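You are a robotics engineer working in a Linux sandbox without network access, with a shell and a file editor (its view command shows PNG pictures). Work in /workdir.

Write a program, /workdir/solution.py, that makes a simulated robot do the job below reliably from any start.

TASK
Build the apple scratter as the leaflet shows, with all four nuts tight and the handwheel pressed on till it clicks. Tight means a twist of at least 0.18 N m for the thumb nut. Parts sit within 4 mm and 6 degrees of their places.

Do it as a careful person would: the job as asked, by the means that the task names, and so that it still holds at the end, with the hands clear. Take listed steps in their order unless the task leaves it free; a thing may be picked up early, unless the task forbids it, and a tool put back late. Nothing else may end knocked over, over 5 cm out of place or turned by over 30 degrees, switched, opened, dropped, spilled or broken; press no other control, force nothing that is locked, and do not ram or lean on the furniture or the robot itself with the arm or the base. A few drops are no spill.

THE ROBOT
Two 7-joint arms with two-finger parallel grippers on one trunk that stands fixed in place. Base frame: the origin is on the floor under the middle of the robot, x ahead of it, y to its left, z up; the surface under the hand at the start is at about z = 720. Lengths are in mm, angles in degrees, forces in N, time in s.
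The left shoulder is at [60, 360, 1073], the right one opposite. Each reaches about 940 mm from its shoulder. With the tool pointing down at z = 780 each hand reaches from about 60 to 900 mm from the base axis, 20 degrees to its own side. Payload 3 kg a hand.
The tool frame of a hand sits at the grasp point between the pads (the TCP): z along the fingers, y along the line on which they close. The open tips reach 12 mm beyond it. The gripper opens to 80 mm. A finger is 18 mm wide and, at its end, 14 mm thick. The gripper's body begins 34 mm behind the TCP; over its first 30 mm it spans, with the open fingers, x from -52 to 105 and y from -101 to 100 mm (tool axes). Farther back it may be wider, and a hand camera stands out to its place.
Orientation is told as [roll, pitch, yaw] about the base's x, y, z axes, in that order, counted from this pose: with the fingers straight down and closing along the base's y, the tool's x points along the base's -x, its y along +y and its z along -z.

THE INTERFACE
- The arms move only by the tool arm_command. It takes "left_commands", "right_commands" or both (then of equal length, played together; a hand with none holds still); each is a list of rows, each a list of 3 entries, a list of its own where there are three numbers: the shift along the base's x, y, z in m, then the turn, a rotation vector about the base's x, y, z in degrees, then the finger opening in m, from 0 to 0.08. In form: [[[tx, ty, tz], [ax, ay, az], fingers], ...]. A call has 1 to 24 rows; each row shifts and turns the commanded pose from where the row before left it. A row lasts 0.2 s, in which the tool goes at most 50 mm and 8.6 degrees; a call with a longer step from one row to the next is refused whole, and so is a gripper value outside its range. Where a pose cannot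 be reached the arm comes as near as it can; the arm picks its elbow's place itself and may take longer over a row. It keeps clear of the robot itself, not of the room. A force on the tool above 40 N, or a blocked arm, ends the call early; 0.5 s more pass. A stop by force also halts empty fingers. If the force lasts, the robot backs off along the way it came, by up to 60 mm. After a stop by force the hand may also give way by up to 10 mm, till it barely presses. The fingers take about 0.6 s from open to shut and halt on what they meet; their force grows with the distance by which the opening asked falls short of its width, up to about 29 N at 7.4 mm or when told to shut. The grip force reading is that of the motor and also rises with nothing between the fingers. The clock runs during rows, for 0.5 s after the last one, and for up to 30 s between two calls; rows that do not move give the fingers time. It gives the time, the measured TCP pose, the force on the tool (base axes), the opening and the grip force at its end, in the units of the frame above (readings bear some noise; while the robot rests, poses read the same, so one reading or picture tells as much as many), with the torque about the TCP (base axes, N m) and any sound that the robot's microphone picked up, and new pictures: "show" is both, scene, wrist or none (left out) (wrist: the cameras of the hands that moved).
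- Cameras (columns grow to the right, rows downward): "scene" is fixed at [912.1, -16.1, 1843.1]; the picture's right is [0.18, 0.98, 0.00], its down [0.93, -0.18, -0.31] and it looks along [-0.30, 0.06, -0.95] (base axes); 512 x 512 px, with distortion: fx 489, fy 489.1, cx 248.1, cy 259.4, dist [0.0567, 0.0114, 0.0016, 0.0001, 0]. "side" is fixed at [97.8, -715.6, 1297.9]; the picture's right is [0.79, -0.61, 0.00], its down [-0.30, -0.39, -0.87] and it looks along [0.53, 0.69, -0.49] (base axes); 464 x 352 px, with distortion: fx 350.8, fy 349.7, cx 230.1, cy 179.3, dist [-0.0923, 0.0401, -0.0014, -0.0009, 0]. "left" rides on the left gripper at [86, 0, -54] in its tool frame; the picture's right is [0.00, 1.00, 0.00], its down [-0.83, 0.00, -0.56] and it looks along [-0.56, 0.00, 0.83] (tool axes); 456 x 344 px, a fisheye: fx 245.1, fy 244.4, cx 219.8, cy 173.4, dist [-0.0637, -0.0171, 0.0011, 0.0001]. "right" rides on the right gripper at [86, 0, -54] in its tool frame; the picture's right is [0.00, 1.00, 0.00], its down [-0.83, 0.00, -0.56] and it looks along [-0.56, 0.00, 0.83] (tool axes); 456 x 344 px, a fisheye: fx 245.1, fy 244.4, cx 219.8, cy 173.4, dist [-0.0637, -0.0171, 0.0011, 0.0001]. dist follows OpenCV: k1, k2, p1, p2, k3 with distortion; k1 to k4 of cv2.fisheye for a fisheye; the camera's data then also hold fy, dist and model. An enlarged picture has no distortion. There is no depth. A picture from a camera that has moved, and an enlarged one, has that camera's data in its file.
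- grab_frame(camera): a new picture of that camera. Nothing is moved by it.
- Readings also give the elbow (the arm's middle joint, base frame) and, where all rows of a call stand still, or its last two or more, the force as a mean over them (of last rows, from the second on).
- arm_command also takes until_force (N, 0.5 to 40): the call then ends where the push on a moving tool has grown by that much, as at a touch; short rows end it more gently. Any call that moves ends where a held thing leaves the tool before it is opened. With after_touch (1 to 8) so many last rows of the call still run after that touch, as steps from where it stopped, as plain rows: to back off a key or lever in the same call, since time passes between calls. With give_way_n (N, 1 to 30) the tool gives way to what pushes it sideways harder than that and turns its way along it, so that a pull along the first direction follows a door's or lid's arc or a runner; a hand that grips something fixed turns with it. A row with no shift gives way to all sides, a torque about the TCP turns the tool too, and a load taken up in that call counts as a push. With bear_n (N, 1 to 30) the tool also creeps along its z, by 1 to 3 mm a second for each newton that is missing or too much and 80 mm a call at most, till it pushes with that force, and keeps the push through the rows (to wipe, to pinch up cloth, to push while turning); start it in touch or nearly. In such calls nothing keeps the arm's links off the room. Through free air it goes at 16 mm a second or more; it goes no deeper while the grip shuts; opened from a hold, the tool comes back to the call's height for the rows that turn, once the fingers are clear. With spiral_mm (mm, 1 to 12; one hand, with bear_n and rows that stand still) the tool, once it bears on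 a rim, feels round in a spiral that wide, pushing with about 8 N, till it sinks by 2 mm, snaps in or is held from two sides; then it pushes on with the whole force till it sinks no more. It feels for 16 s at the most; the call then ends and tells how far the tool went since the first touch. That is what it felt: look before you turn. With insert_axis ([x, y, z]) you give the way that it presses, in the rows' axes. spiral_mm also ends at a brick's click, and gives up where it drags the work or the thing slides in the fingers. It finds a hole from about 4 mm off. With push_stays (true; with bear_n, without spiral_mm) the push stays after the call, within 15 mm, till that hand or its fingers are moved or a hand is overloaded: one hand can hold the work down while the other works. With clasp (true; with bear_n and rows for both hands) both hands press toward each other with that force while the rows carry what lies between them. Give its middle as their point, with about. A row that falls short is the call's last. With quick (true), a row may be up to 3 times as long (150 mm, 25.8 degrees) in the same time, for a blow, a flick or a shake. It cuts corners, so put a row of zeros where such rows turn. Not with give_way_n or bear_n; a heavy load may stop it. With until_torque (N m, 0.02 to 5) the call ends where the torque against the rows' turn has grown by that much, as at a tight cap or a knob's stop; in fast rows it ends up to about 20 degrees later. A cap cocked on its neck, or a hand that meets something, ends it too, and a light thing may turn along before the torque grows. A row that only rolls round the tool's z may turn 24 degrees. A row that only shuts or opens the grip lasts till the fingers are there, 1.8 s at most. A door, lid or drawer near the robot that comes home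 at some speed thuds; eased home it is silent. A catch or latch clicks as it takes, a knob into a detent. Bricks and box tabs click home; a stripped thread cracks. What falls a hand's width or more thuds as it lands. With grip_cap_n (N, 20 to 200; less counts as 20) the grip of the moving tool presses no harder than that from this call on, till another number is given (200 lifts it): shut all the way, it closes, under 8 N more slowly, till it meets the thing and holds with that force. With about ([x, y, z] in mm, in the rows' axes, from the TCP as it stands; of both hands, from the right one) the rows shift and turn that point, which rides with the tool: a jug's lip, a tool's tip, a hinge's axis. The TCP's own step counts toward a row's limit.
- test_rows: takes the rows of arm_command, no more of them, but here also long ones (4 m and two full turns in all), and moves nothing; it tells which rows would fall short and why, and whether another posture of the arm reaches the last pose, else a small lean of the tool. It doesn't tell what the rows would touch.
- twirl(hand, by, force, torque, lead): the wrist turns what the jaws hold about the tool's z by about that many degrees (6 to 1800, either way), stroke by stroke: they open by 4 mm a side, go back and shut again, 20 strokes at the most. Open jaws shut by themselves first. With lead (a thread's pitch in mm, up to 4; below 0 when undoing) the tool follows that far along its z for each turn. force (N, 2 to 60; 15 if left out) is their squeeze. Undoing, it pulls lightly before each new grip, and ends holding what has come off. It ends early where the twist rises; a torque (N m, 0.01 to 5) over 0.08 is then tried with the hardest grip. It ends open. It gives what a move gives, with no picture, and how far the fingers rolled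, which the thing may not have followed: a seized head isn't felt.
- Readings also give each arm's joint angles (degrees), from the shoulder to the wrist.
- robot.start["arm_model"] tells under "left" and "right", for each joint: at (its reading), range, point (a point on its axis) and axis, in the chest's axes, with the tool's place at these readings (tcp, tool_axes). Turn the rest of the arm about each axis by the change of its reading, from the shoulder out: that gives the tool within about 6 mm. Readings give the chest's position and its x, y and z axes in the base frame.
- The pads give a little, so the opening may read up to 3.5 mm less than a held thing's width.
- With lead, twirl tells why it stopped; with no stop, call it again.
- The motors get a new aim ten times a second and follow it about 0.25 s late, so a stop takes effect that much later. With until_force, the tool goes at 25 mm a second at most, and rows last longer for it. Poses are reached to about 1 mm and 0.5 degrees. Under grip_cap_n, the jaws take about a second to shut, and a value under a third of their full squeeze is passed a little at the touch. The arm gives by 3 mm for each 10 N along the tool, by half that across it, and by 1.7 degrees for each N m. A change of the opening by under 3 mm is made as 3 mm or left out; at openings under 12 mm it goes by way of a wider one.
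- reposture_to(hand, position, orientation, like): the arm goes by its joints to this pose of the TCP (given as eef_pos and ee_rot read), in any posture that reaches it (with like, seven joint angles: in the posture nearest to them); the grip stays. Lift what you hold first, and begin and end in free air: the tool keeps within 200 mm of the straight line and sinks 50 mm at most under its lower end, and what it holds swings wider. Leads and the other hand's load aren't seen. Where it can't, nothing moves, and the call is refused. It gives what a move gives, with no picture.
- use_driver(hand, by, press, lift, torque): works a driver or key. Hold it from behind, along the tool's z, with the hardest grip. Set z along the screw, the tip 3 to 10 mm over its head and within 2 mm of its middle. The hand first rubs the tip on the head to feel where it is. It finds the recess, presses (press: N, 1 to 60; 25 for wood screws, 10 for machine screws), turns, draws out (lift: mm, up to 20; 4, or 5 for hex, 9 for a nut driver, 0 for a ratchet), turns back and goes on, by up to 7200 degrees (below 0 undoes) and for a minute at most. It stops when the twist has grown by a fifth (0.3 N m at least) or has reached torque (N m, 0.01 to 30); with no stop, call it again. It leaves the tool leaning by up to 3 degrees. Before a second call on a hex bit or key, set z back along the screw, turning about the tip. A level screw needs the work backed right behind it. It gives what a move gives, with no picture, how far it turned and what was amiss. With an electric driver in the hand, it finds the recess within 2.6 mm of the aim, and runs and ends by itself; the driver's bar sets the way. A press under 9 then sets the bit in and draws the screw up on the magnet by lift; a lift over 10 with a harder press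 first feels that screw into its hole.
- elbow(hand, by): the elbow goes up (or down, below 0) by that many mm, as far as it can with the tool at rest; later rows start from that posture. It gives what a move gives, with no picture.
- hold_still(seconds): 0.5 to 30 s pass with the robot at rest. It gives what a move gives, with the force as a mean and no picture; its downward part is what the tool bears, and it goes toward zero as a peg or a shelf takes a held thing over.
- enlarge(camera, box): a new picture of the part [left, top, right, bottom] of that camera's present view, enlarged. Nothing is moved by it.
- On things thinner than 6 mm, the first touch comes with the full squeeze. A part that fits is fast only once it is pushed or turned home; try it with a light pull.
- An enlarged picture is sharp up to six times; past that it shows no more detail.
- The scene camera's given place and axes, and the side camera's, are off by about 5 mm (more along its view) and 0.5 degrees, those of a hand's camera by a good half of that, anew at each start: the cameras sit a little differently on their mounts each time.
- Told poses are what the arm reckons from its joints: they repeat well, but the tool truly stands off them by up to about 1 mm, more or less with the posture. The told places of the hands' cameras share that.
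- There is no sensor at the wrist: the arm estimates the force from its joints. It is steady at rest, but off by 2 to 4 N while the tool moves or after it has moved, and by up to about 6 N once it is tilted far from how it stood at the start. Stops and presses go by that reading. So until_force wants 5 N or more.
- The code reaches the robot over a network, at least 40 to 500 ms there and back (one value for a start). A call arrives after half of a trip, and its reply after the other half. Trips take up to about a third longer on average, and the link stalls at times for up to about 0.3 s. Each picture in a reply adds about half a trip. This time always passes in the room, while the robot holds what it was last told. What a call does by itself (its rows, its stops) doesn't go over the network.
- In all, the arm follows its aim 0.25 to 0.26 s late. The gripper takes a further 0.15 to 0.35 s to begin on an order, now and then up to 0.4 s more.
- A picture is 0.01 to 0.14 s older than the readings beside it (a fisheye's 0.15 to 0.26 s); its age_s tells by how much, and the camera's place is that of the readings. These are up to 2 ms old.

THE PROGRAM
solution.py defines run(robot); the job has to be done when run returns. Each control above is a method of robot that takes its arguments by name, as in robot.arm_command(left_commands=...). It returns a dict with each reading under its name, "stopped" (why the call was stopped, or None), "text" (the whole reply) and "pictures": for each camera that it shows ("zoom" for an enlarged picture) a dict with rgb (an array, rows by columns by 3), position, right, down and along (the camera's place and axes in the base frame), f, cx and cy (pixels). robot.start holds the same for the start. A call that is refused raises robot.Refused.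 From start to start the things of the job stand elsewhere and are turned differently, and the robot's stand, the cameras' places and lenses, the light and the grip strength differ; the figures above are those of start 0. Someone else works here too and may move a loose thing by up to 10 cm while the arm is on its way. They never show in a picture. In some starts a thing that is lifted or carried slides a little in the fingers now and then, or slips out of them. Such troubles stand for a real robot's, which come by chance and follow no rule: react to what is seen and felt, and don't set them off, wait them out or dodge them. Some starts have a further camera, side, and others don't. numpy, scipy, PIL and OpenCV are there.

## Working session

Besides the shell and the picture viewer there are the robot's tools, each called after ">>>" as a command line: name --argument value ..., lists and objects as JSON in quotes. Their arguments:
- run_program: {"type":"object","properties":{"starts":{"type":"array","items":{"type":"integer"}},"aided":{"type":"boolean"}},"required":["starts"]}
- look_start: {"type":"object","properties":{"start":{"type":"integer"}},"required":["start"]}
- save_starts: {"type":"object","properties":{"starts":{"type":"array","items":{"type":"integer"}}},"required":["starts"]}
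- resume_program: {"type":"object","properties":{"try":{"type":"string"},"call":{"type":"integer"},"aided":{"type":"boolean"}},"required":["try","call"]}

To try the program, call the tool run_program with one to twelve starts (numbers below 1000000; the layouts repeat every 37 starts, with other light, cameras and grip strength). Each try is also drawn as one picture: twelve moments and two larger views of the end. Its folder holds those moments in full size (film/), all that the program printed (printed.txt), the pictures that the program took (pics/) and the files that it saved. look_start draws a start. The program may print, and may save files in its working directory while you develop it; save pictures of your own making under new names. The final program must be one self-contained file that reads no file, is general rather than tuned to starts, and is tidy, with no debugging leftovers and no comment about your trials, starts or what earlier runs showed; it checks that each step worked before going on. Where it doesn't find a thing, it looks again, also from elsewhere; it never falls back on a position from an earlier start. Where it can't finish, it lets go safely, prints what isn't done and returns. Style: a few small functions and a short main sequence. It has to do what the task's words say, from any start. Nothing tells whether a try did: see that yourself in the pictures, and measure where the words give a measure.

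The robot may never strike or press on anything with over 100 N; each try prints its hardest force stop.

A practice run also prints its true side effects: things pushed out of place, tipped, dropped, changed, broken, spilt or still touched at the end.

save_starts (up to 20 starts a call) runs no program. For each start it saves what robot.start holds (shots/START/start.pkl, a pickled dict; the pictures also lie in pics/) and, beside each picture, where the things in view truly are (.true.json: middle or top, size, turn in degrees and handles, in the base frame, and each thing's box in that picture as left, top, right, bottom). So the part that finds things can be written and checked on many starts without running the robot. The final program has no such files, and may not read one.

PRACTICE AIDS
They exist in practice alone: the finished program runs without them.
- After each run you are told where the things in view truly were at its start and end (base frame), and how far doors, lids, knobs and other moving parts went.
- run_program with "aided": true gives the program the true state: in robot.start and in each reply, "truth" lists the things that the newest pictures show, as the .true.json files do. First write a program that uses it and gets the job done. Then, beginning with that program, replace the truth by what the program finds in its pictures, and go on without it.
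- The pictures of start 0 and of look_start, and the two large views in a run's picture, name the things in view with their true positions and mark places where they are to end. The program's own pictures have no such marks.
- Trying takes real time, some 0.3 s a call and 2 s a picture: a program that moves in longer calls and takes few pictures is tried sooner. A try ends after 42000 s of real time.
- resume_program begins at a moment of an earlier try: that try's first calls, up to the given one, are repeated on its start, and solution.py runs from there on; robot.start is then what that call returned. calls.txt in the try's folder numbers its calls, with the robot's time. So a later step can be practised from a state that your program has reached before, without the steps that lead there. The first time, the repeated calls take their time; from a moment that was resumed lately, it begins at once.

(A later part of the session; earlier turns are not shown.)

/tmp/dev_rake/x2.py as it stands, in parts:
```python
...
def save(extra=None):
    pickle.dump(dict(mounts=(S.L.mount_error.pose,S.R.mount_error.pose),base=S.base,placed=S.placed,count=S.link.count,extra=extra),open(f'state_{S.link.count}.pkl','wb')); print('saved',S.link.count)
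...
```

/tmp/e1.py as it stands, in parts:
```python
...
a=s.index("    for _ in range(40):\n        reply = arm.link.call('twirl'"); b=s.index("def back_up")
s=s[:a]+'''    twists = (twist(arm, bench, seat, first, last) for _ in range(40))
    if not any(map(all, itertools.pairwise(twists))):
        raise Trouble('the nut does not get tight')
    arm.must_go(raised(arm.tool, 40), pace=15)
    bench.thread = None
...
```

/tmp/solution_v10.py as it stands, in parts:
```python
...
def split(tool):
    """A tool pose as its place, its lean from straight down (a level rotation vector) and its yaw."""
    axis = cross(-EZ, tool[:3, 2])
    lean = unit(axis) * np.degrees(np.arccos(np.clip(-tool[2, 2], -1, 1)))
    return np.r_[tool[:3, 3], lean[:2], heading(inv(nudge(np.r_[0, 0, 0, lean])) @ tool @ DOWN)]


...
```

```bash
cd /workdir; cp /tmp/solution_v10.py solution.py; grep -vE "^\S+ \S+ +#|off seat|height" runs/049_start137/log.txt | cut -c1-230 | head -42
```

```text
[56 88s] FOUND [] built 0 base (683.4 -37.5 719.3 | -0.0 0.0 -90.8) hopper(693,-375,14) cheek(647,164,92) cheek(593,86,-96) dish(402,177,74) board(650,210,0) board(650,250,0) drum(841,175,-90) rail(704,-164,89) rail(528,-183,178) 
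[56 88s] STAGE rail right score 10.1 from (704.4 -163.5 719.7 | 0.0 0.0 88.5) tool (665.4 -162.5 737.1 | -0.0 20.0 -1.5) open 32 l20 o0 c0 t0 to (420.0 -100.0 720.0 | 0.0 0.0 0.0)
[80 161s] STAGE nut right score 8.6 from (829.6 -161.8 719.9 | -0.0 -0.0 0.0) tool (829.6 -161.8 740.9 | -8.0 0.0 135.0) open 38 l0 o0 c8 t0 to (640.0 -199.9 720.0 | 0.0 0.0 45.0)
[101 208s]       arm_command in ['lay_down'] STOP stopped in row 9 (right hand): the force on the tool changed by as much as was asked; the commanded pose now lies on the row's line, as far along as the tool go heard None F [-1.3,
[104 212s] STAGE nut left score 4.5 from (912.6 250.5 719.9 | -0.0 -0.0 -0.0) tool (903.4 273.5 740.5 | -3.3 -24.8 7.7) open 80 l-25 o24 c3 t0 to (479.9 319.9 720.0 | 0.0 0.0 180.0)
[133 276s] STAGE nut right score -0.8 from (834.0 -24.0 719.9 | 0.0 -0.0 0.0) tool (833.1 -28.7 746.9 | 9.0 15.9 -100.1) open 38 l16 o-0 c-9 t0 to (400.0 -299.9 720.0 | 0.0 0.0 45.0)
[156 339s]       arm_command in ['lay_down'] STOP stopped in row 8 (right hand): the force on the tool changed by as much as was asked; the commanded pose now lies on the row's line, as far along as the tool go heard None F [-1.1,
[159 343s] DRAG wheel right score 3.0 from (941.5 -367.8 719.7 | -0.0 0.0 144.3) tool (907.4 -408.2 748.1 | 0.0 42.0 -150.0) to (864.0 -502.0 719.7 | -0.0 0.0 144.3)
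[168 387s]       arm_command in ['drag'] STOP stopped in row 11 (right hand): the force on the tool changed by as much as was asked; the commanded pose now lies on the row's line, as far along as the tool g heard None F [-0.6, 0.1
[169 392s]       BEAR [862.5, -520.8, 746.6] [4.7, 6.2, 30.9] 
[170 393s]       BEAR [854.7, -533.7, 746.5] [10.2, 5.3, 28.6] 
[173 397s] TROUBLE in drag the wheel is not where it was
[198 444s] GUESSES wheel 0.36(878,-486,0,0) 0.23(845,-459,0,0) 0.22(866,-453,0,0) 0.23(893,-444,0,0) 0.25(254,-597,0,0) 0.23(230,-600,0,0)
[212 469s] BEST wheel (878.5 -492.6 721.4 | 0.0 0.0 143.2) m=0.68/1.86
[212 469s] FOUND [] built 0 base (683.6 -37.0 719.2 | 0.0 0.0 -90.6) hopper(693,-375,14) cheek(647,164,92) cheek(593,86,-96) dish(402,177,74) board(650,210,0) board(650,250,0) drum(841,175,-90) rail(528,-183,178) bush(797,-227,19)
[212 469s] STAGE wheel right score 7.5 from (878.5 -492.6 721.4 | 0.0 0.0 143.2) tool (874.1 -496.8 749.4 | 0.0 40.0 -136.8) open 40 l40 o0 c0 t0 to (498.8 -358.8 720.0 | 0.0 0.0 -45.0)
[236 546s]       arm_command in ['lay_down'] STOP stopped in row 8 (right hand): the force on the tool changed by as much as was asked; the commanded pose now lies on the row's line, as far along as the tool go heard None F [-1.3,
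[239 550s] FIT dish right score 7.9 from (401.8 176.7 719.5 | 0.0 0.0 73.7) tool (434.5 210.1 744.5 | 0.0 -0.0 163.7) open 24 l0 o0 c0 t0 to (683.6 -37.0 734.2 | 0.0 0.0 89.4)
[281 630s] FIT cheek right score 9.4 from (646.7 163.7 719.3 | -0.0 -0.0 91.8) tool (623.7 163.0 807.3 | 0.0 -0.0 1.8) open 30 l0 o0 c0 t0 to (683.3 22.5 739.5 | 0.0 0.0 89.2)
[319 704s]       arm_command in ['carry_out', 'insert'] STOP stopped in row 6 (right hand): the force on the tool changed by as much as was asked; the commanded pose now lies on the row's line, as far along as the tool go heard No
[323 709s] FIT cheek right score 8.4 from (592.6 85.6 719.6 | -0.0 0.0 -96.3) tool (569.7 88.1 807.6 | 0.0 0.0 -6.3) open 30 l0 o0 c0 t0 to (683.4 -97.6 738.6 | 0.0 0.0 -91.1)
[354 764s] FIT bush right score 5.9 from (797.3 -226.9 719.9 | -0.0 -0.0 19.3) tool (797.3 -226.9 742.9 | -0.0 0.0 109.3) open 38 l0 o0 c0 t0 to (682.4 -97.1 813.3 | 0.0 0.0 -90.9)
[395 836s] FIT bush right score 4.1 from (466.7 -456.1 719.3 | 0.0 0.0 45.7) tool (466.7 -456.1 742.3 | -0.0 0.0 -44.3) open 38 l0 o0 c0 t0 to (683.8 22.2 813.3 | 0.0 0.0 -90.8)
[439 922s] FIT board left score 7.4 from (649.7 210.2 727.6 | 0.0 -0.0 0.3) tool (649.7 210.2 797.6 | 0.0 -0.0 0.3) open 22 l0 o0 c0 t0 to (721.6 -37.6 778.9 | 0.0 0.0 -91.0)
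[474 986s]       arm_command in ['carry_out', 'insert'] STOP stopped in row 14 (left hand): the force on the tool changed by as much as was asked; the commanded pose now lies on the row's line, as far along as the tool go heard No
[478 990s] FIT board left score 7.3 from (649.6 249.9 727.7 | 0.0 -0.0 0.5) tool (649.6 249.9 797.7 | 0.0 -0.0 0.5) open 22 l0 o0 c0 t0 to (645.9 -36.8 778.8 | 0.0 0.0 -91.0)
[517 1058s] FIT drum left score 2.4 from (840.6 175.4 757.7 | 0.0 -0.0 -89.9) tool (840.9 72.4 757.7 | 20.0 -0.0 -89.9) open 30 l0 o0 c0 t0 to (684.0 -37.4 832.1 | 10.0 0.0 -91.1)
[543 1110s] TROUBLE in carry_out the left hand falls short
[544 1114s]       arm_command in ['travel', 'must_go'] STOP stopped in row 14 (left hand): the held thing left the tool; the commanded pose is now the measured one heard None F [0.3, -2.6, 1.7] T [0.38, 0.18, 0.17] at [802.1, 21.7
[544 1114s] TROUBLE in travel the left hand was stopped: stopped in row 14 (left hand): the held thing left the tool; the commanded pose is now the measured one
[545 1119s]       arm_command in ['clear_hands', 'put_back'] STOP stopped in row 21 (left hand): the force on the tool changed by as much as was asked; the commanded pose now lies on the row's line, as far along as the tool go hea
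[571 1155s] GUESSES drum 0.40(685,-26,74,0) 0.54(749,156,0,0) 0.51(743,159,0,0) 0.41(725,156,0,0) 0.40(773,159,0,0) 0.39(767,159,0,0) 0.36(719,153,0,0)
[583 1181s] BEST drum (684.3 -29.5 833.4 | -0.0 0.0 -88.5) m=0.07/1.33
[599 1211s] BEST drum (745.5 145.3 748.0 | -0.0 -0.0 14.1) m=0.66/1.87
[599 1211s] FOUND [] built 7 base (685.2 -25.9 718.9 | 0.0 0.0 -89.5) hopper(693,-375,14) rail(528,-183,178) nut(521,24,0) rail(420,-99,0) nut(638,-198,45) nut(484,321,180) nut(399,-300,45) wheel(499,-358,-45) drum(746,145,14) lea
[599 1211s] STAGE drum left score 7.3 from (745.5 145.3 748.0 | -0.0 -0.0 14.1) tool (772.4 153.2 754.3 | -10.2 9.8 12.4) open 72 l10 o0 c0 t0 to (408.7 211.3 747.0 | 0.0 0.0 -45.0)
[604 1251s]       arm_command in ['travel', 'must_go'] STOP stopped in row 4 (left hand): the force on the tool passed its limit at 40 N (the readings are from after the stop); the commanded pose is now the measured one heard None
[604 1251s] TROUBLE in travel the left hand was stopped: stopped in row 4 (left hand): the force on the tool passed its limit at 40 N (the readings are from after the stop); the commanded pose is now the measured one
[628 1295s] FOUND [] built 7 base (686.3 -23.2 719.0 | 0.0 0.0 -86.2) hopper(693,-375,14) rail(528,-183,178) nut(521,24,0) rail(420,-99,0) nut(638,-198,45) nut(484,321,180) nut(399,-300,45) wheel(499,-358,-45) drum(746,145,14) lea
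[628 1295s] STAGE drum left score 5.7 from (745.5 145.3 748.0 | -0.0 -0.0 14.1) tool (772.2 154.2 754.0 | -20.3 9.4 10.7) open 72 l10 o0 c0 t0 to (408.7 211.3 747.0 | 0.0 0.0 -45.0)
[634 1313s]       arm_command in ['travel', 'must_go'] STOP stopped in row 3 (left hand): the force on the tool passed its limit at 40 N (the readings are from after the stop); the commanded pose is now the measured one heard None
[634 1313s] TROUBLE in travel the left hand was stopped: stopped in row 3 (left hand): the force on the tool passed its limit at 40 N (the readings are from after the stop); the commanded pose is now the measured one
```

```bash
cd /workdir; awk -F'[][ ]' '$2>=517 && $2<=546' runs/049_start137/log.txt | cut -c1-330 | sed 's/; the commanded pose.*heard//'; grep -E "STOP|drift" runs/049_start137/log.txt | awk -F'[][ ]' '$2>=600 && $2<=760' | sed 's/STOP stopped in.*heard//' | cut -c1-200; sed -n 518,545p runs/049_start137/calls.txt | awk '{printf "%s:%s:%s ", $1,$2,substr($4,1,5)}'; grep -E "STAGE|FIT|DRAG|FOUND|TROUBLE" runs/049_start137/log.txt | awk -F'[][ ]' '$2>=640' | cut -c1-130 | uniq -f2 | head -44; ls runs/049_start137 | grep -v "^d[0-9]\|state" | tr '\n' ' '
```

```text
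[517 1058s]    #87 confirm [-0.17 -0.06 -0.24 -0.01 -0.   -0.05] m=0.75/0.27 [-0.72 -0.17 -0.44 -0.1  -0.14  0.13] m=0.89/0.34
[517 1058s] FIT drum left score 2.4 from (840.6 175.4 757.7 | 0.0 -0.0 -89.9) tool (840.9 72.4 757.7 | 20.0 -0.0 -89.9) open 30 l0 o0 c0 t0 to (684.0 -37.4 832.1 | 10.0 0.0 -91.1)
[520 1065s]    #88 sight [ 1.14 -0.28 -0.02  0.   -0.   -0.3 ] m=0.70/0.28
[530 1082s]    #89 feel gap 9.6 [-0.01  0.06 -0.01 -0.    1.8   0.06] m=0.48/0.10
[534 1091s]    #90 feel gap 9.6 [ 0.17 -0.17  0.48 -0.   -0.69 -0.03] m=0.53/0.11
[539 1100s]    #91 aim [ 0.15 -0.34 -0.25  0.02 -0.    0.32] m=0.77/0.05 [ 0.08  0.04  0.15  0.   -0.51  0.01] m=0.46/0.11
[543 1110s] TROUBLE in carry_out the left hand falls short
[544 1114s]       arm_command in ['travel', 'must_go'] STOP stopped in row 14 (left hand): the held thing left the tool None F [0.3, -2.6, 1.7] T [0.38, 0.18, 0.17] at [802.1, 21.7, 931.6]
[544 1114s] TROUBLE in travel the left hand was stopped: stopped in row 14 (left hand): the held thing left the tool; the commanded pose is now the measured one
[545 1119s]       arm_command in ['clear_hands', 'put_back'] STOP stopped in row 21 (left hand): the force on the tool changed by as much as was asked None F [0.2, -2.6, 1.5] T [0.46, 0.2, 0.14] at [802.5, 21.5, 840.3]
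[604 1251s]       arm_command in ['travel', 'must_go']  None F [0.7, -1.2, 2.5] T [0.4, -0.1, -0.05] at [776.8, 158.1, 843.6]
[634 1313s]       arm_command in ['travel', 'must_go']  None F [-1.0, 0.9, 4.7] T [0.46, -0.12, 0.1] at [776.5, 155.1, 835.5]
[667 1370s]       arm_command in ['travel', 'must_go']  None F [0.8, -1.7, 3.2] T [0.34, -0.05, 0.03] at [775.9, 154.7, 836.0]
[701 1432s]       arm_command in ['travel', 'must_go']  None F [0.0, -0.3, 2.7] T [0.35, 0.02, -0.08] at [778.6, 155.5, 836.1]
[735 1492s]       arm_command in ['travel', 'must_go']  None F [-1.7, 1.5, 4.0] T [0.41, -0.14, -0.25] at [778.8, 155.4, 836.2]
518:1063.1:arm_c 519:1065.3:arm_c 520:1065.4:enlar 521:1065.5:test_ 522:1068.2:arm_c 523:1070.4:arm_c 524:1072.6:arm_c 525:1075.0:arm_c 526:1076.5:arm_c 527:1078.3:arm_c 528:1079.9:arm_c 529:1082.0:arm_c 530:1082.1:enlar 531:1087.7:arm_c 532:1089.5:arm_c 533:1091.2:arm_c 534:1091.3:enlar 535:1093.8:arm_c 536:1095.9:arm_c 537:1098.1:arm_c 538:1100.3:arm_c 539:1100.4:grab_ 540:1103.0:arm_c 541:1105.2:arm_c 542:1107.4:arm_c 543:1109.6:arm_c 544:1113.7:arm_c 545:1118.6:arm_c [659 1351s] FOUND [] built 7 base (684.5 -10.5 718.8 | 0.0 0.0 -90.7) hopper(693,-375,14) rail(528,-183,178) nut(521,24,0) rail(42
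[659 1351s] STAGE drum left score 5.1 from (745.5 145.3 748.0 | -0.0 -0.0 14.1) tool (772.2 154.2 754.0 | 20.3 -9.4 -169.3) open 7
[667 1370s] TROUBLE in travel the left hand was stopped: stopped in row 3 (left hand): the force on the tool passed its limit at 4
[693 1411s] FOUND [] built 7 base (688.0 -1.1 718.9 | 0.0 0.0 -88.7) hopper(693,-375,14) rail(528,-183,178) nut(521,24,0) rail(420
[693 1411s] STAGE drum left score 3.7 from (745.5 145.3 748.0 | -0.0 -0.0 14.1) tool (775.0 155.3 754.9 | -21.2 18.7 7.1) open 72 
[701 1432s] TROUBLE in travel the left hand was stopped: stopped in row 3 (left hand): the force on the tool passed its limit at 4
[726 1466s] FOUND [] built 7 base (679.9 11.3 718.9 | 0.0 0.0 -88.6) hopper(693,-375,14) rail(528,-183,178) nut(521,24,0) rail(420
[726 1466s] STAGE drum left score 3.5 from (745.5 145.3 748.0 | -0.0 -0.0 14.1) tool (775.0 155.3 754.9 | 21.2 -18.7 -172.9) open 
[735 1492s] TROUBLE in travel the left hand was stopped: stopped in row 3 (left hand): the force on the tool passed its limit at 4
[760 1539s] FOUND [] built 7 base (692.8 10.8 719.1 | 0.0 0.0 -87.7) hopper(693,-375,14) rail(528,-183,178) nut(521,24,0) rail(420
[760 1539s] DRAG drum left score 4.1 from (745.5 145.3 748.0 | -0.0 -0.0 14.1) tool (674.4 130.1 767.5 | -0.0 42.0 105.0) to (670.
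[772 1593s] TROUBLE in drag the drum is not where it was
[813 1665s] FOUND [] built 7 base (704.2 23.9 719.8 | 0.0 0.0 -92.3) hopper(693,-375,14) rail(528,-183,178) nut(521,24,0) rail(420
[813 1665s] FIT drum left score 3.8 from (728.0 142.4 747.7 | 0.0 0.0 16.9) tool (826.6 172.4 747.7 | 0.0 0.0 16.9) open 30 l0 o0 
[837 1730s] TROUBLE in carry_out the scratter is not where it was
[875 1794s] FOUND [] built 7 base (716.6 31.1 720.2 | 0.0 0.0 -87.1) hopper(693,-375,14) rail(528,-183,178) nut(521,24,0) rail(420
[875 1794s] FIT drum left score 5.2 from (725.1 140.3 747.7 | 0.0 -0.0 17.5) tool (823.3 171.3 747.7 | 0.0 -0.0 17.5) open 30 l0 o
[903 1849s] TROUBLE in carry_out the scratter is not where it was
[939 1907s] FOUND [] built 7 base (719.3 26.0 719.7 | 0.0 0.0 -78.4) hopper(693,-375,14) rail(528,-183,178) nut(521,24,0) rail(420
[939 1907s] FIT drum left score 5.3 from (724.5 140.0 747.7 | -0.0 -0.0 17.3) tool (822.9 170.6 747.7 | -0.0 -0.0 17.3) open 30 l0
[977 1976s] FIT rail left score 4.9 from (528.3 -182.6 719.5 | -0.0 -0.0 178.4) tool (529.8 -126.7 734.5 | -0.0 0.0 -91.6) open 32
[1018 2051s] FIT rail left score 4.9 from (420.1 -98.6 719.9 | 0.0 -0.0 0.1) tool (420.2 -154.6 734.9 | 0.0 0.0 -89.9) open 32 l0 
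[1056 2124s] FIT hopper right score 7.5 from (692.6 -374.7 719.4 | -0.0 -0.0 14.2) tool (692.6 -374.7 769.4 | -0.0 -0.0 14.2) open
[1098 2211s] FIT nut right score 6.7 from (521.0 24.1 719.9 | -0.0 -0.0 0.0) tool (521.0 24.1 741.9 | -0.0 -0.0 45.0) open 38 l0 o
[1161 2444s] FIT nut right score 6.7 from (637.8 -198.1 719.9 | 0.0 0.0 45.0) tool (637.8 -198.1 741.9 | 0.0 0.0 30.0) open 38 l0 
[1228 2665s] FIT nut left score 4.3 from (484.4 320.5 719.8 | -0.0 0.0 180.0) tool (484.4 320.5 741.8 | 0.0 -0.0 -30.0) open 38 l0
[1302 2901s] STAGE wheel right score 10.3 from (499.3 -358.4 719.8 | 0.0 -0.0 -45.2) tool (504.2 -354.9 747.7 | -0.0 40.0 34.8) op
[1328 2964s] TROUBLE in next_move no way to take a nut to its place
[1366 3040s] FOUND [] built 14 base (720.0 26.3 719.8 | 0.0 0.0 -80.7) wheel(659,-219,44) nut(400,-299,-0) leaflet(937,-42,-2) rac
[1366 3040s] TROUBLE in next_move no way to take a nut to its place
[1406 3138s] FOUND [] built 14 base (720.3 25.8 719.7 | 0.0 0.0 -80.7) wheel(659,-219,44) nut(400,-299,-0) leaflet(937,-42,-2) rac
[1406 3138s] TROUBLE in next_move no way to take a nut to its place
[1446 3226s] FOUND [] built 14 base (720.1 26.4 720.0 | 0.0 0.0 -80.6) wheel(659,-219,44) nut(400,-299,-0) leaflet(937,-42,-2) rac
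[1446 3226s] TROUBLE in next_move no way to take a nut to its place
[1484 3311s] FOUND [] built 14 base (719.9 26.4 719.5 | 0.0 0.0 -80.9) wheel(659,-219,44) nut(400,-299,-0) leaflet(937,-42,-2) rac
[1484 3311s] TROUBLE in next_move no way to take a nut to its place
[1521 3390s] FOUND [] built 14 base (720.0 26.5 720.1 | 0.0 0.0 -80.8) wheel(659,-219,44) nut(400,-299,-0) leaflet(937,-42,-2) rac
[1521 3390s] TROUBLE in next_move no way to take a nut to its place
[1561 3491s] FOUND [] built 14 base (720.4 25.8 720.0 | 0.0 0.0 -80.7) wheel(659,-219,44) nut(400,-300,0) leaflet(937,-42,-2) rack
[1561 3491s] TROUBLE in next_move no way to take a nut to its place
[1601 3580s] FOUND [] built 14 base (720.2 26.5 720.0 | 0.0 0.0 -80.6) wheel(659,-219,44) nut(400,-299,-0) leaflet(937,-42,-2) rac
[1601 3580s] TROUBLE in next_move no way to take a nut to its place
[1638 3663s] FOUND [] built 14 base (719.9 26.2 719.5 | 0.0 0.0 -80.9) wheel(659,-219,44) nut(400,-300,-0) leaflet(937,-42,-2) rac
[1638 3663s] TROUBLE in next_move no way to take a nut to its place
best_1366.jpg best_1406.jpg best_1446.jpg best_1484.jpg best_1521.jpg best_1561.jpg best_1601.jpg best_1638.jpg best_1673.jpg best_1712.jpg best_1748.jpg best_1785.jpg best_1822.jpg best_1859.jpg best_1896.jpg best_212.jpg best_583.jpg best_599.jpg best_813.jpg calls.txt close_1366.pkl close_1406.pkl close_1446.pkl close_1484.pkl close_1521.pkl close_1561.pkl close_1601.pkl close_1638.pkl close_1673.pkl close_1712.pkl close_1748.pkl close_1785.pkl close_1822.pkl close_1859.pkl close_1896.pkl close_212.pkl close_583.pkl close_599.pkl close_813.pkl film film.png log.txt pics printed.txt solution.py views_1354.pkl views_1391.pkl views_1432.pkl views_1472.pkl views_1509.pkl views_1547.pkl views_1587.pkl views_1626.pkl views_1661.pkl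 views_1698.pkl views_1736.pkl views_1773.pkl views_1808.pkl views_1846.pkl views_1883.pkl views_198.pkl views_571.pkl views_797.pkl 
```

```bash
cd /workdir; sed -n 600,606p runs/049_start137/calls.txt | tr '\n' ';'; cat > solution.py <<'E'
def run(robot):
    s = robot.start
    print(s.get('stopped'), s['left_eef_pos'], s['left_ee_rot'], s['left_force'], s['left_joint angles'], s['left_finger_gap'], s['left_elbow'])
    for c in ('scene', 'side', 'left'):
        try: robot.grab_frame(camera=c)
        except robot.Refused: pass
E
```

```text
600 1244.4 s arm_command;601 1247.4 s arm_command;602 1248.7 s reposture_to;603 1249.4 s arm_command;604 1250.8 s arm_command;605 1252.8 s arm_command;606 1256.1 s arm_command;
```

>>> resume_program --try "049_start137" --call 604

```text
start 137: the program ran to its end; ended at 1251 s after 3 calls; force stops 1, the hardest at 40 N; side effects: sc cheek1 is still touched; sc base is still touched; picture: runs/050_start137/film.png
truly, at the start (base frame, mm): scratter base middle [683.0, -38.0, 801.0], turned -91.0 degrees; pulp dish middle [401.0, 179.0, 735.0], turned 74.0 degrees; oak cheek middle [593.0, 86.0, 770.0], turned -97.0 degrees; top rail middle [704.0, -164.0, 731.0], turned 88.0 degrees; bronze bush middle [797.0, -229.0, 733.0], turned -161.0 degrees; oak cheek middle [648.0, 164.0, 770.0], turned 92.0 degrees; top rail middle [528.0, -183.0, 731.0], turned 178.0 degrees; bronze bush middle [465.0, -457.0, 733.0], turned -134.0 degrees; breast board middle [650.0, 250.0, 768.0], turned 0.0 degrees; breast board middle [650.0, 210.0, 768.0], turned 0.0 degrees; studded drum middle [841.0, 159.0, 758.0], turned 180.0 degrees; green hopper middle [692.0, -376.0, 751.0], turned 14.0 degrees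; thumb nut middle [834.0, -25.0, 731.0], turned 92.0 degrees; thumb nut middle [829.0, -163.0, 731.0], turned -3.0 degrees; thumb nut middle [914.0, 249.0, 731.0], turned 76.0 degrees; thumb nut middle [520.0, 25.0, 731.0], turned -68.0 degrees
truly, at the end (base frame, mm): scratter base middle [719.0, 25.0, 801.0], turned -78.0 degrees; pulp dish middle [720.0, 25.0, 750.0], turned -78.0 degrees; oak cheek middle [731.0, -34.0, 790.0], turned -77.0 degrees; top rail middle [421.0, -100.0, 731.0], turned 180.0 degrees; bronze bush middle [731.0, -34.0, 827.0], turned 103.0 degrees; oak cheek middle [706.0, 83.0, 790.0], turned 103.0 degrees; top rail middle [528.0, -183.0, 731.0], turned 178.0 degrees; bronze bush middle [706.0, 83.0, 827.0], turned -77.0 degrees; breast board middle [682.0, 16.0, 820.0], turned -78.0 degrees; breast board middle [756.0, 32.0, 820.0], turned -78.0 degrees; studded drum middle [761.0, 148.0, 749.0], turned -76.0 degrees; green hopper middle [692.0, -376.0, 751.0], turned 14.0 degrees; thumb nut middle [400.0, -300.0, 731.0], turned -105.0 degrees; thumb nut middle [638.0, -198.0, 731.0], turned -94.0 degrees; thumb nut middle [484.0, 321.0, 731.0], turned -104.0 degrees; thumb nut middle [520.0, 25.0, 731.0], turned -68.0 degrees
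stopped in row 4 (left hand): the force on the tool passed its limit at 40 N (the readings are from after the stop); the commanded pose is now the measured one [776.7, 158.3, 843.6] [-12.2, 9.5, 12.2] [0.7, -1.2, 2.5] [11.9, 53.4, 1.0, 70.1, 16.3, 60.9, 17.2] 71.5 [356.2, 296.0, 1195.0]
```

```bash
cd /workdir; cp /tmp/solution_v10.py solution.py; d=$(ls -d runs/*_start137 | tail -1); cat $d/printed.txt; python3 - $d <<'E'
from PIL import Image
import glob,sys
fs=sorted(glob.glob(sys.argv[1]+'/pics/*.png'),key=lambda f:int(f.split('/')[-1].split('_')[0]))[-3:]; print(fs)
W=Image.new('RGB',(1500,520))
for k,f in enumerate(fs): W.paste(Image.open(f),(515*k,0))
W.save('/tmp/a.png')
E
```

```text
stopped in row 4 (left hand): the force on the tool passed its limit at 40 N (the readings are from after the stop); the commanded pose is now the measured one [776.7, 158.3, 843.6] [-12.2, 9.5, 12.2] [0.7, -1.2, 2.5] [11.9, 53.4, 1.0, 70.1, 16.3, 60.9, 17.2] 71.5 [356.2, 296.0, 1195.0]
['runs/050_start137/pics/660_scene.png', 'runs/050_start137/pics/661_side.png', 'runs/050_start137/pics/662_left.png']
```

View /tmp/a.png

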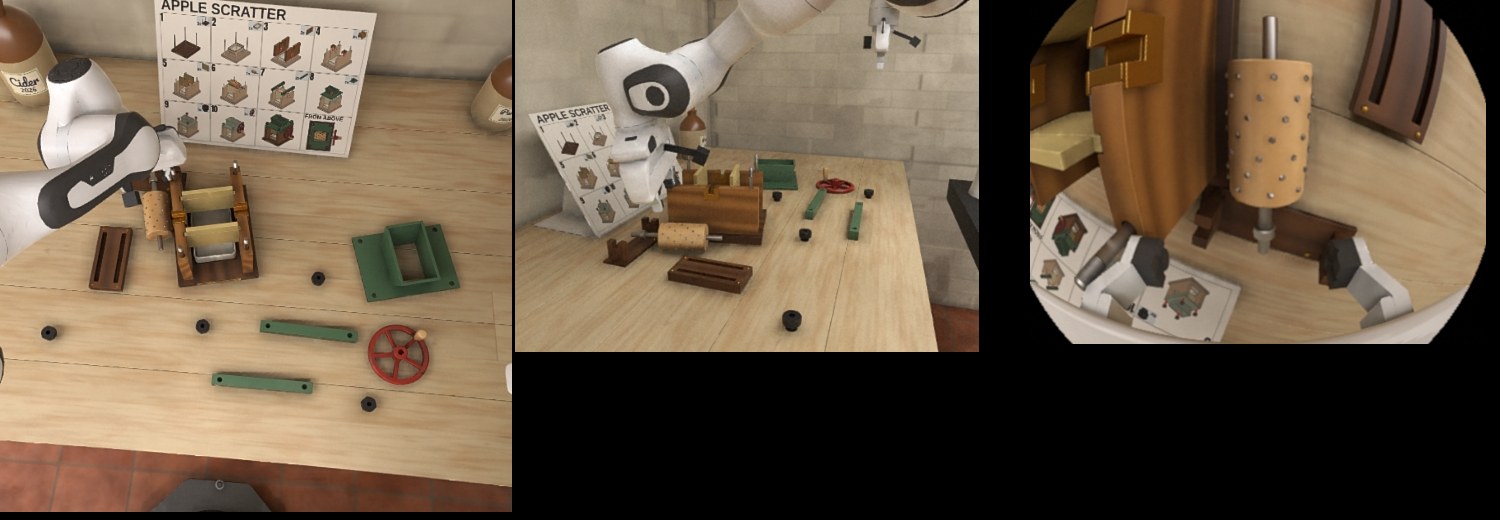

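```bash
cd /workdir; cat > solution.py <<'E'
def run(robot):
    s = robot.start
    print(s.get('stopped'), s['left_eef_pos'], s['left_ee_rot'], s['left_force'], s['left_joint angles'], s['left_finger_gap'], s['left_elbow'])
    for c in ('scene', 'side', 'left'):
        try: robot.grab_frame(camera=c)
        except robot.Refused: pass
E
grep -n "^def search" -A32 dev/d_edge.py
```

```text
156:def search(views, item, others, ranges, grain=0.7):
157-    """Moves the item to the best pose within ranges (mm and degrees): on a grid, or at random if all six are open."""
158-    arm = np.r_[1, 1, 1, [np.radians(max(shape.size for shape, _ in item.members))] * 3]
159-    axes = [np.linspace(-r, r, 1 + 2 * int(np.ceil(r * k / grain))) for r, k in zip(ranges, arm)]
160-    steps = (np.random.default_rng(0).triangular(-1, 0, 1, (20000, 6)) * ranges if ranges.all()
161-             else np.stack(np.meshgrid(*axes), -1).reshape(-1, 6))
162-    sets = gather(views, [item], others, np.linalg.norm(ranges * arm) + 1)
163-    if sets:
164-        score = sum(e.agreement(steps, max(0.7 * grain, e.pixel)) for e in sets)
165-        item.pose = item.pose @ nudge(steps[score.argmax()])
166-
167-
168-def refine(views, items, others=(), mounts=(), rounds=(1.0, 0.5)):
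169-    """Fits the items' poses, and the given mounts' errors, so that the outlines lie on the pictures' edges."""
170-    unknown = list(items) + list(mounts)
171-    sets = []
172-    for width in rounds:
173-        sets = gather(views, items, others, 3 * width + 0.5)
174-        rates = [np.hstack([e.rates(u.pose) if u is e.item else
175-                            -e.rates(e.view.pose) if u is e.view.mount_error else np.zeros((e.count, 6))
176-                            for u in unknown]) for e in sets]
177-        firm = np.concatenate([1 / (u.spread + 1e-3) ** 2 for u in unknown])
178-        home = np.concatenate([as_step(inv(u.pose) @ u.guess) for u in unknown])
179-        step = np.zeros(len(firm))
180-        for narrow in (1, 1, 0.8, 0.7, 0.6, 0.6):
181-            matrix, vector = np.diag(firm), firm * home
182-            for e, rate in zip(sets, rates):
183-                place, worth = e.nearest(rate @ step, max(width * narrow, 0.9 * e.pixel))
184-                weighted = rate.T * worth / (0.5 + 1.5 * e.pixel) ** 2
185-                matrix, vector = matrix + weighted @ rate, vector + weighted @ place
186-            step = np.linalg.solve(matrix, vector)
187-        for u, part in zip(unknown, step.reshape(-1, 6)):
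188-            u.pose = u.pose @ nudge(part)
```

>>> resume_program --try "049_start137" --call 543

```text
start 137: the program ran to its end; ended at 1110 s after 3 calls; force stops 0; side effects: sc drum is still touched; picture: runs/051_start137/film.png
truly, at the start (base frame, mm): scratter base middle [683.0, -38.0, 801.0], turned -91.0 degrees; pulp dish middle [401.0, 179.0, 735.0], turned 74.0 degrees; oak cheek middle [593.0, 86.0, 770.0], turned -97.0 degrees; top rail middle [704.0, -164.0, 731.0], turned 88.0 degrees; bronze bush middle [797.0, -229.0, 733.0], turned -161.0 degrees; oak cheek middle [648.0, 164.0, 770.0], turned 92.0 degrees; top rail middle [528.0, -183.0, 731.0], turned 178.0 degrees; bronze bush middle [465.0, -457.0, 733.0], turned -134.0 degrees; breast board middle [650.0, 250.0, 768.0], turned 0.0 degrees; breast board middle [650.0, 210.0, 768.0], turned 0.0 degrees; studded drum middle [841.0, 159.0, 758.0], turned 180.0 degrees; green hopper middle [692.0, -376.0, 751.0], turned 14.0 degrees; thumb nut middle [834.0, -25.0, 731.0], turned 92.0 degrees; thumb nut middle [829.0, -163.0, 731.0], turned -3.0 degrees; thumb nut middle [914.0, 249.0, 731.0], turned 76.0 degrees; thumb nut middle [520.0, 25.0, 731.0], turned -68.0 degrees
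truly, at the end (base frame, mm): scratter base middle [684.0, -38.0, 801.0], turned -91.0 degrees; pulp dish middle [684.0, -38.0, 750.0], turned -91.0 degrees; oak cheek middle [683.0, -98.0, 790.0], turned -91.0 degrees; top rail middle [421.0, -100.0, 731.0], turned 180.0 degrees; bronze bush middle [683.0, -99.0, 827.0], turned 89.0 degrees; oak cheek middle [685.0, 22.0, 790.0], turned 89.0 degrees; top rail middle [528.0, -183.0, 731.0], turned 178.0 degrees; bronze bush middle [686.0, 23.0, 827.0], turned -92.0 degrees; breast board middle [646.0, -37.0, 820.0], turned -91.0 degrees; breast board middle [722.0, -39.0, 820.0], turned -91.0 degrees; studded drum middle [684.0, -51.0, 853.0], turned -171.0 degrees; green hopper middle [692.0, -376.0, 751.0], turned 14.0 degrees; thumb nut middle [400.0, -300.0, 731.0], turned -105.0 degrees; thumb nut middle [638.0, -198.0, 731.0], turned -94.0 degrees; thumb nut middle [484.0, 321.0, 731.0], turned -104.0 degrees; thumb nut middle [520.0, 25.0, 731.0], turned -68.0 degrees
None [682.1, -134.6, 871.2] [10.3, -0.5, -90.1] [-1.2, 2.9, -0.5] [36.5, 55.0, 4.7, 65.7, -12.7, 51.8, -44.0] 9.6 [302.2, 173.0, 1187.0]
```

```bash
cd /workdir; cp /tmp/solution_v10.py solution.py; d=$(ls -d runs/*_start137 | tail -1); cat $d/printed.txt; python3 - $d <<'E'
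from PIL import Image
import glob,sys
fs=sorted(glob.glob(sys.argv[1]+'/pics/*.png'),key=lambda f:int(f.split('/')[-1].split('_')[0]))[-3:]; print(fs)
W=Image.new('RGB',(1500,520))
for k,f in enumerate(fs): W.paste(Image.open(f),(515*k,0))
W.save('/tmp/a.png')
E
```

```text
None [682.1, -134.6, 871.2] [10.3, -0.5, -90.1] [-1.2, 2.9, -0.5] [36.5, 55.0, 4.7, 65.7, -12.7, 51.8, -44.0] 9.6 [302.2, 173.0, 1187.0]
['runs/051_start137/pics/597_scene.png', 'runs/051_start137/pics/598_side.png', 'runs/051_start137/pics/599_left.png']
```

View /tmp/a.png

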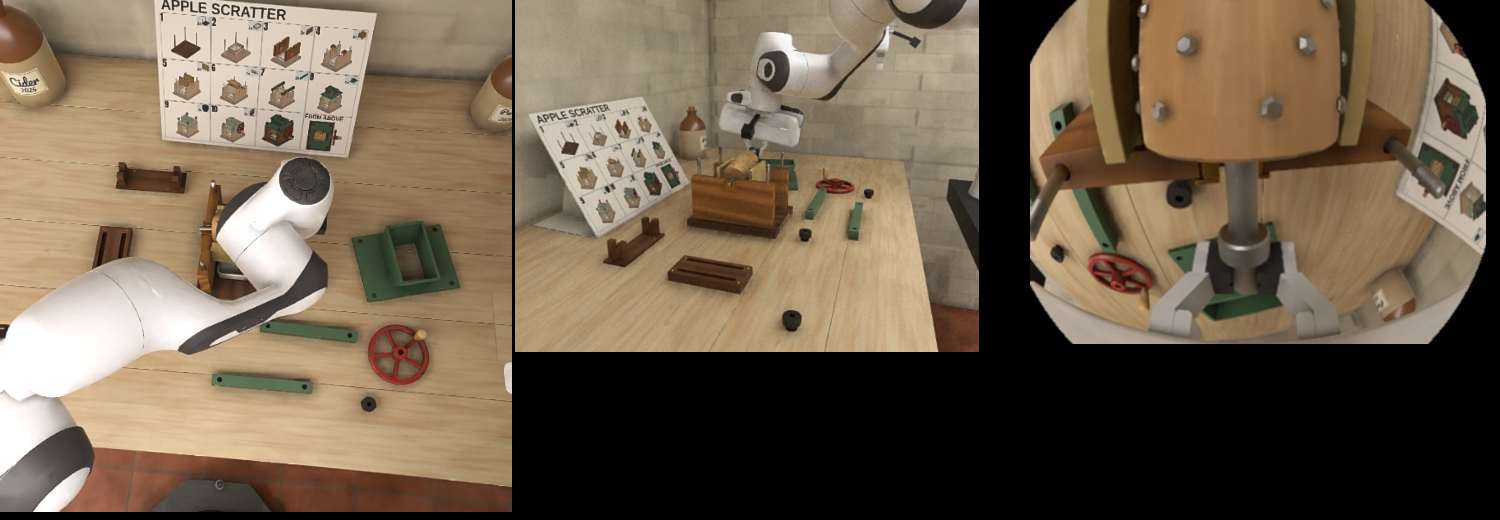

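```bash
cd /workdir; ls; ls dev; wc -l dev/*.py; cmp solution.py /tmp/solution_v10.py && echo same; cat build.sh
```

```text
__pycache__
build.sh
dev
mont.py
pics
runs
shots
solution.py
start0
tab.py
a_geo.py
b_shape.py
c_parts.py
d_edge.py
dv.py
e2.py
e3.py
e4.py
e_find.py
f_arm.py
g_plan.py
h_look.py
h_route.py
i_act.py
j_main.py
ortho.py
x1.py
x2.py
x2a.py
x3.py
x4.py
x5.py
x6.py
xbias.py
xdbg.py
xdrag.py
xdrop.py
xflip.py
xlib.py
xlog.py
xres.py
xres0.py
xt2.py
xt3.py
xtruth.py
    82 dev/a_geo.py
   120 dev/b_shape.py
   137 dev/c_parts.py
   192 dev/d_edge.py
    34 dev/dv.py
    27 dev/e2.py
    35 dev/e3.py
    29 dev/e4.py
   227 dev/e_find.py
   189 dev/f_arm.py
   452 dev/g_plan.py
   203 dev/h_look.py
    71 dev/h_route.py
   370 dev/i_act.py
    78 dev/j_main.py
    28 dev/ortho.py
    73 dev/x1.py
    68 dev/x2.py
    14 dev/x2a.py
    27 dev/x3.py
    22 dev/x4.py
    20 dev/x5.py
    17 dev/x6.py
     8 dev/xbias.py
    29 dev/xdbg.py
    19 dev/xdrag.py
    20 dev/xdrop.py
    27 dev/xflip.py
    58 dev/xlib.py
    91 dev/xlog.py
    12 dev/xres.py
    26 dev/xres0.py
    25 dev/xt2.py
    25 dev/xt3.py
    32 dev/xtruth.py
  2887 total
same
#!/bin/bash
# build.sh [extra files]: concatenates the modules
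cd /workdir; cat dev/[a-w]_*.py "$@" > solution.py; python3 -m py_compile solution.py
```

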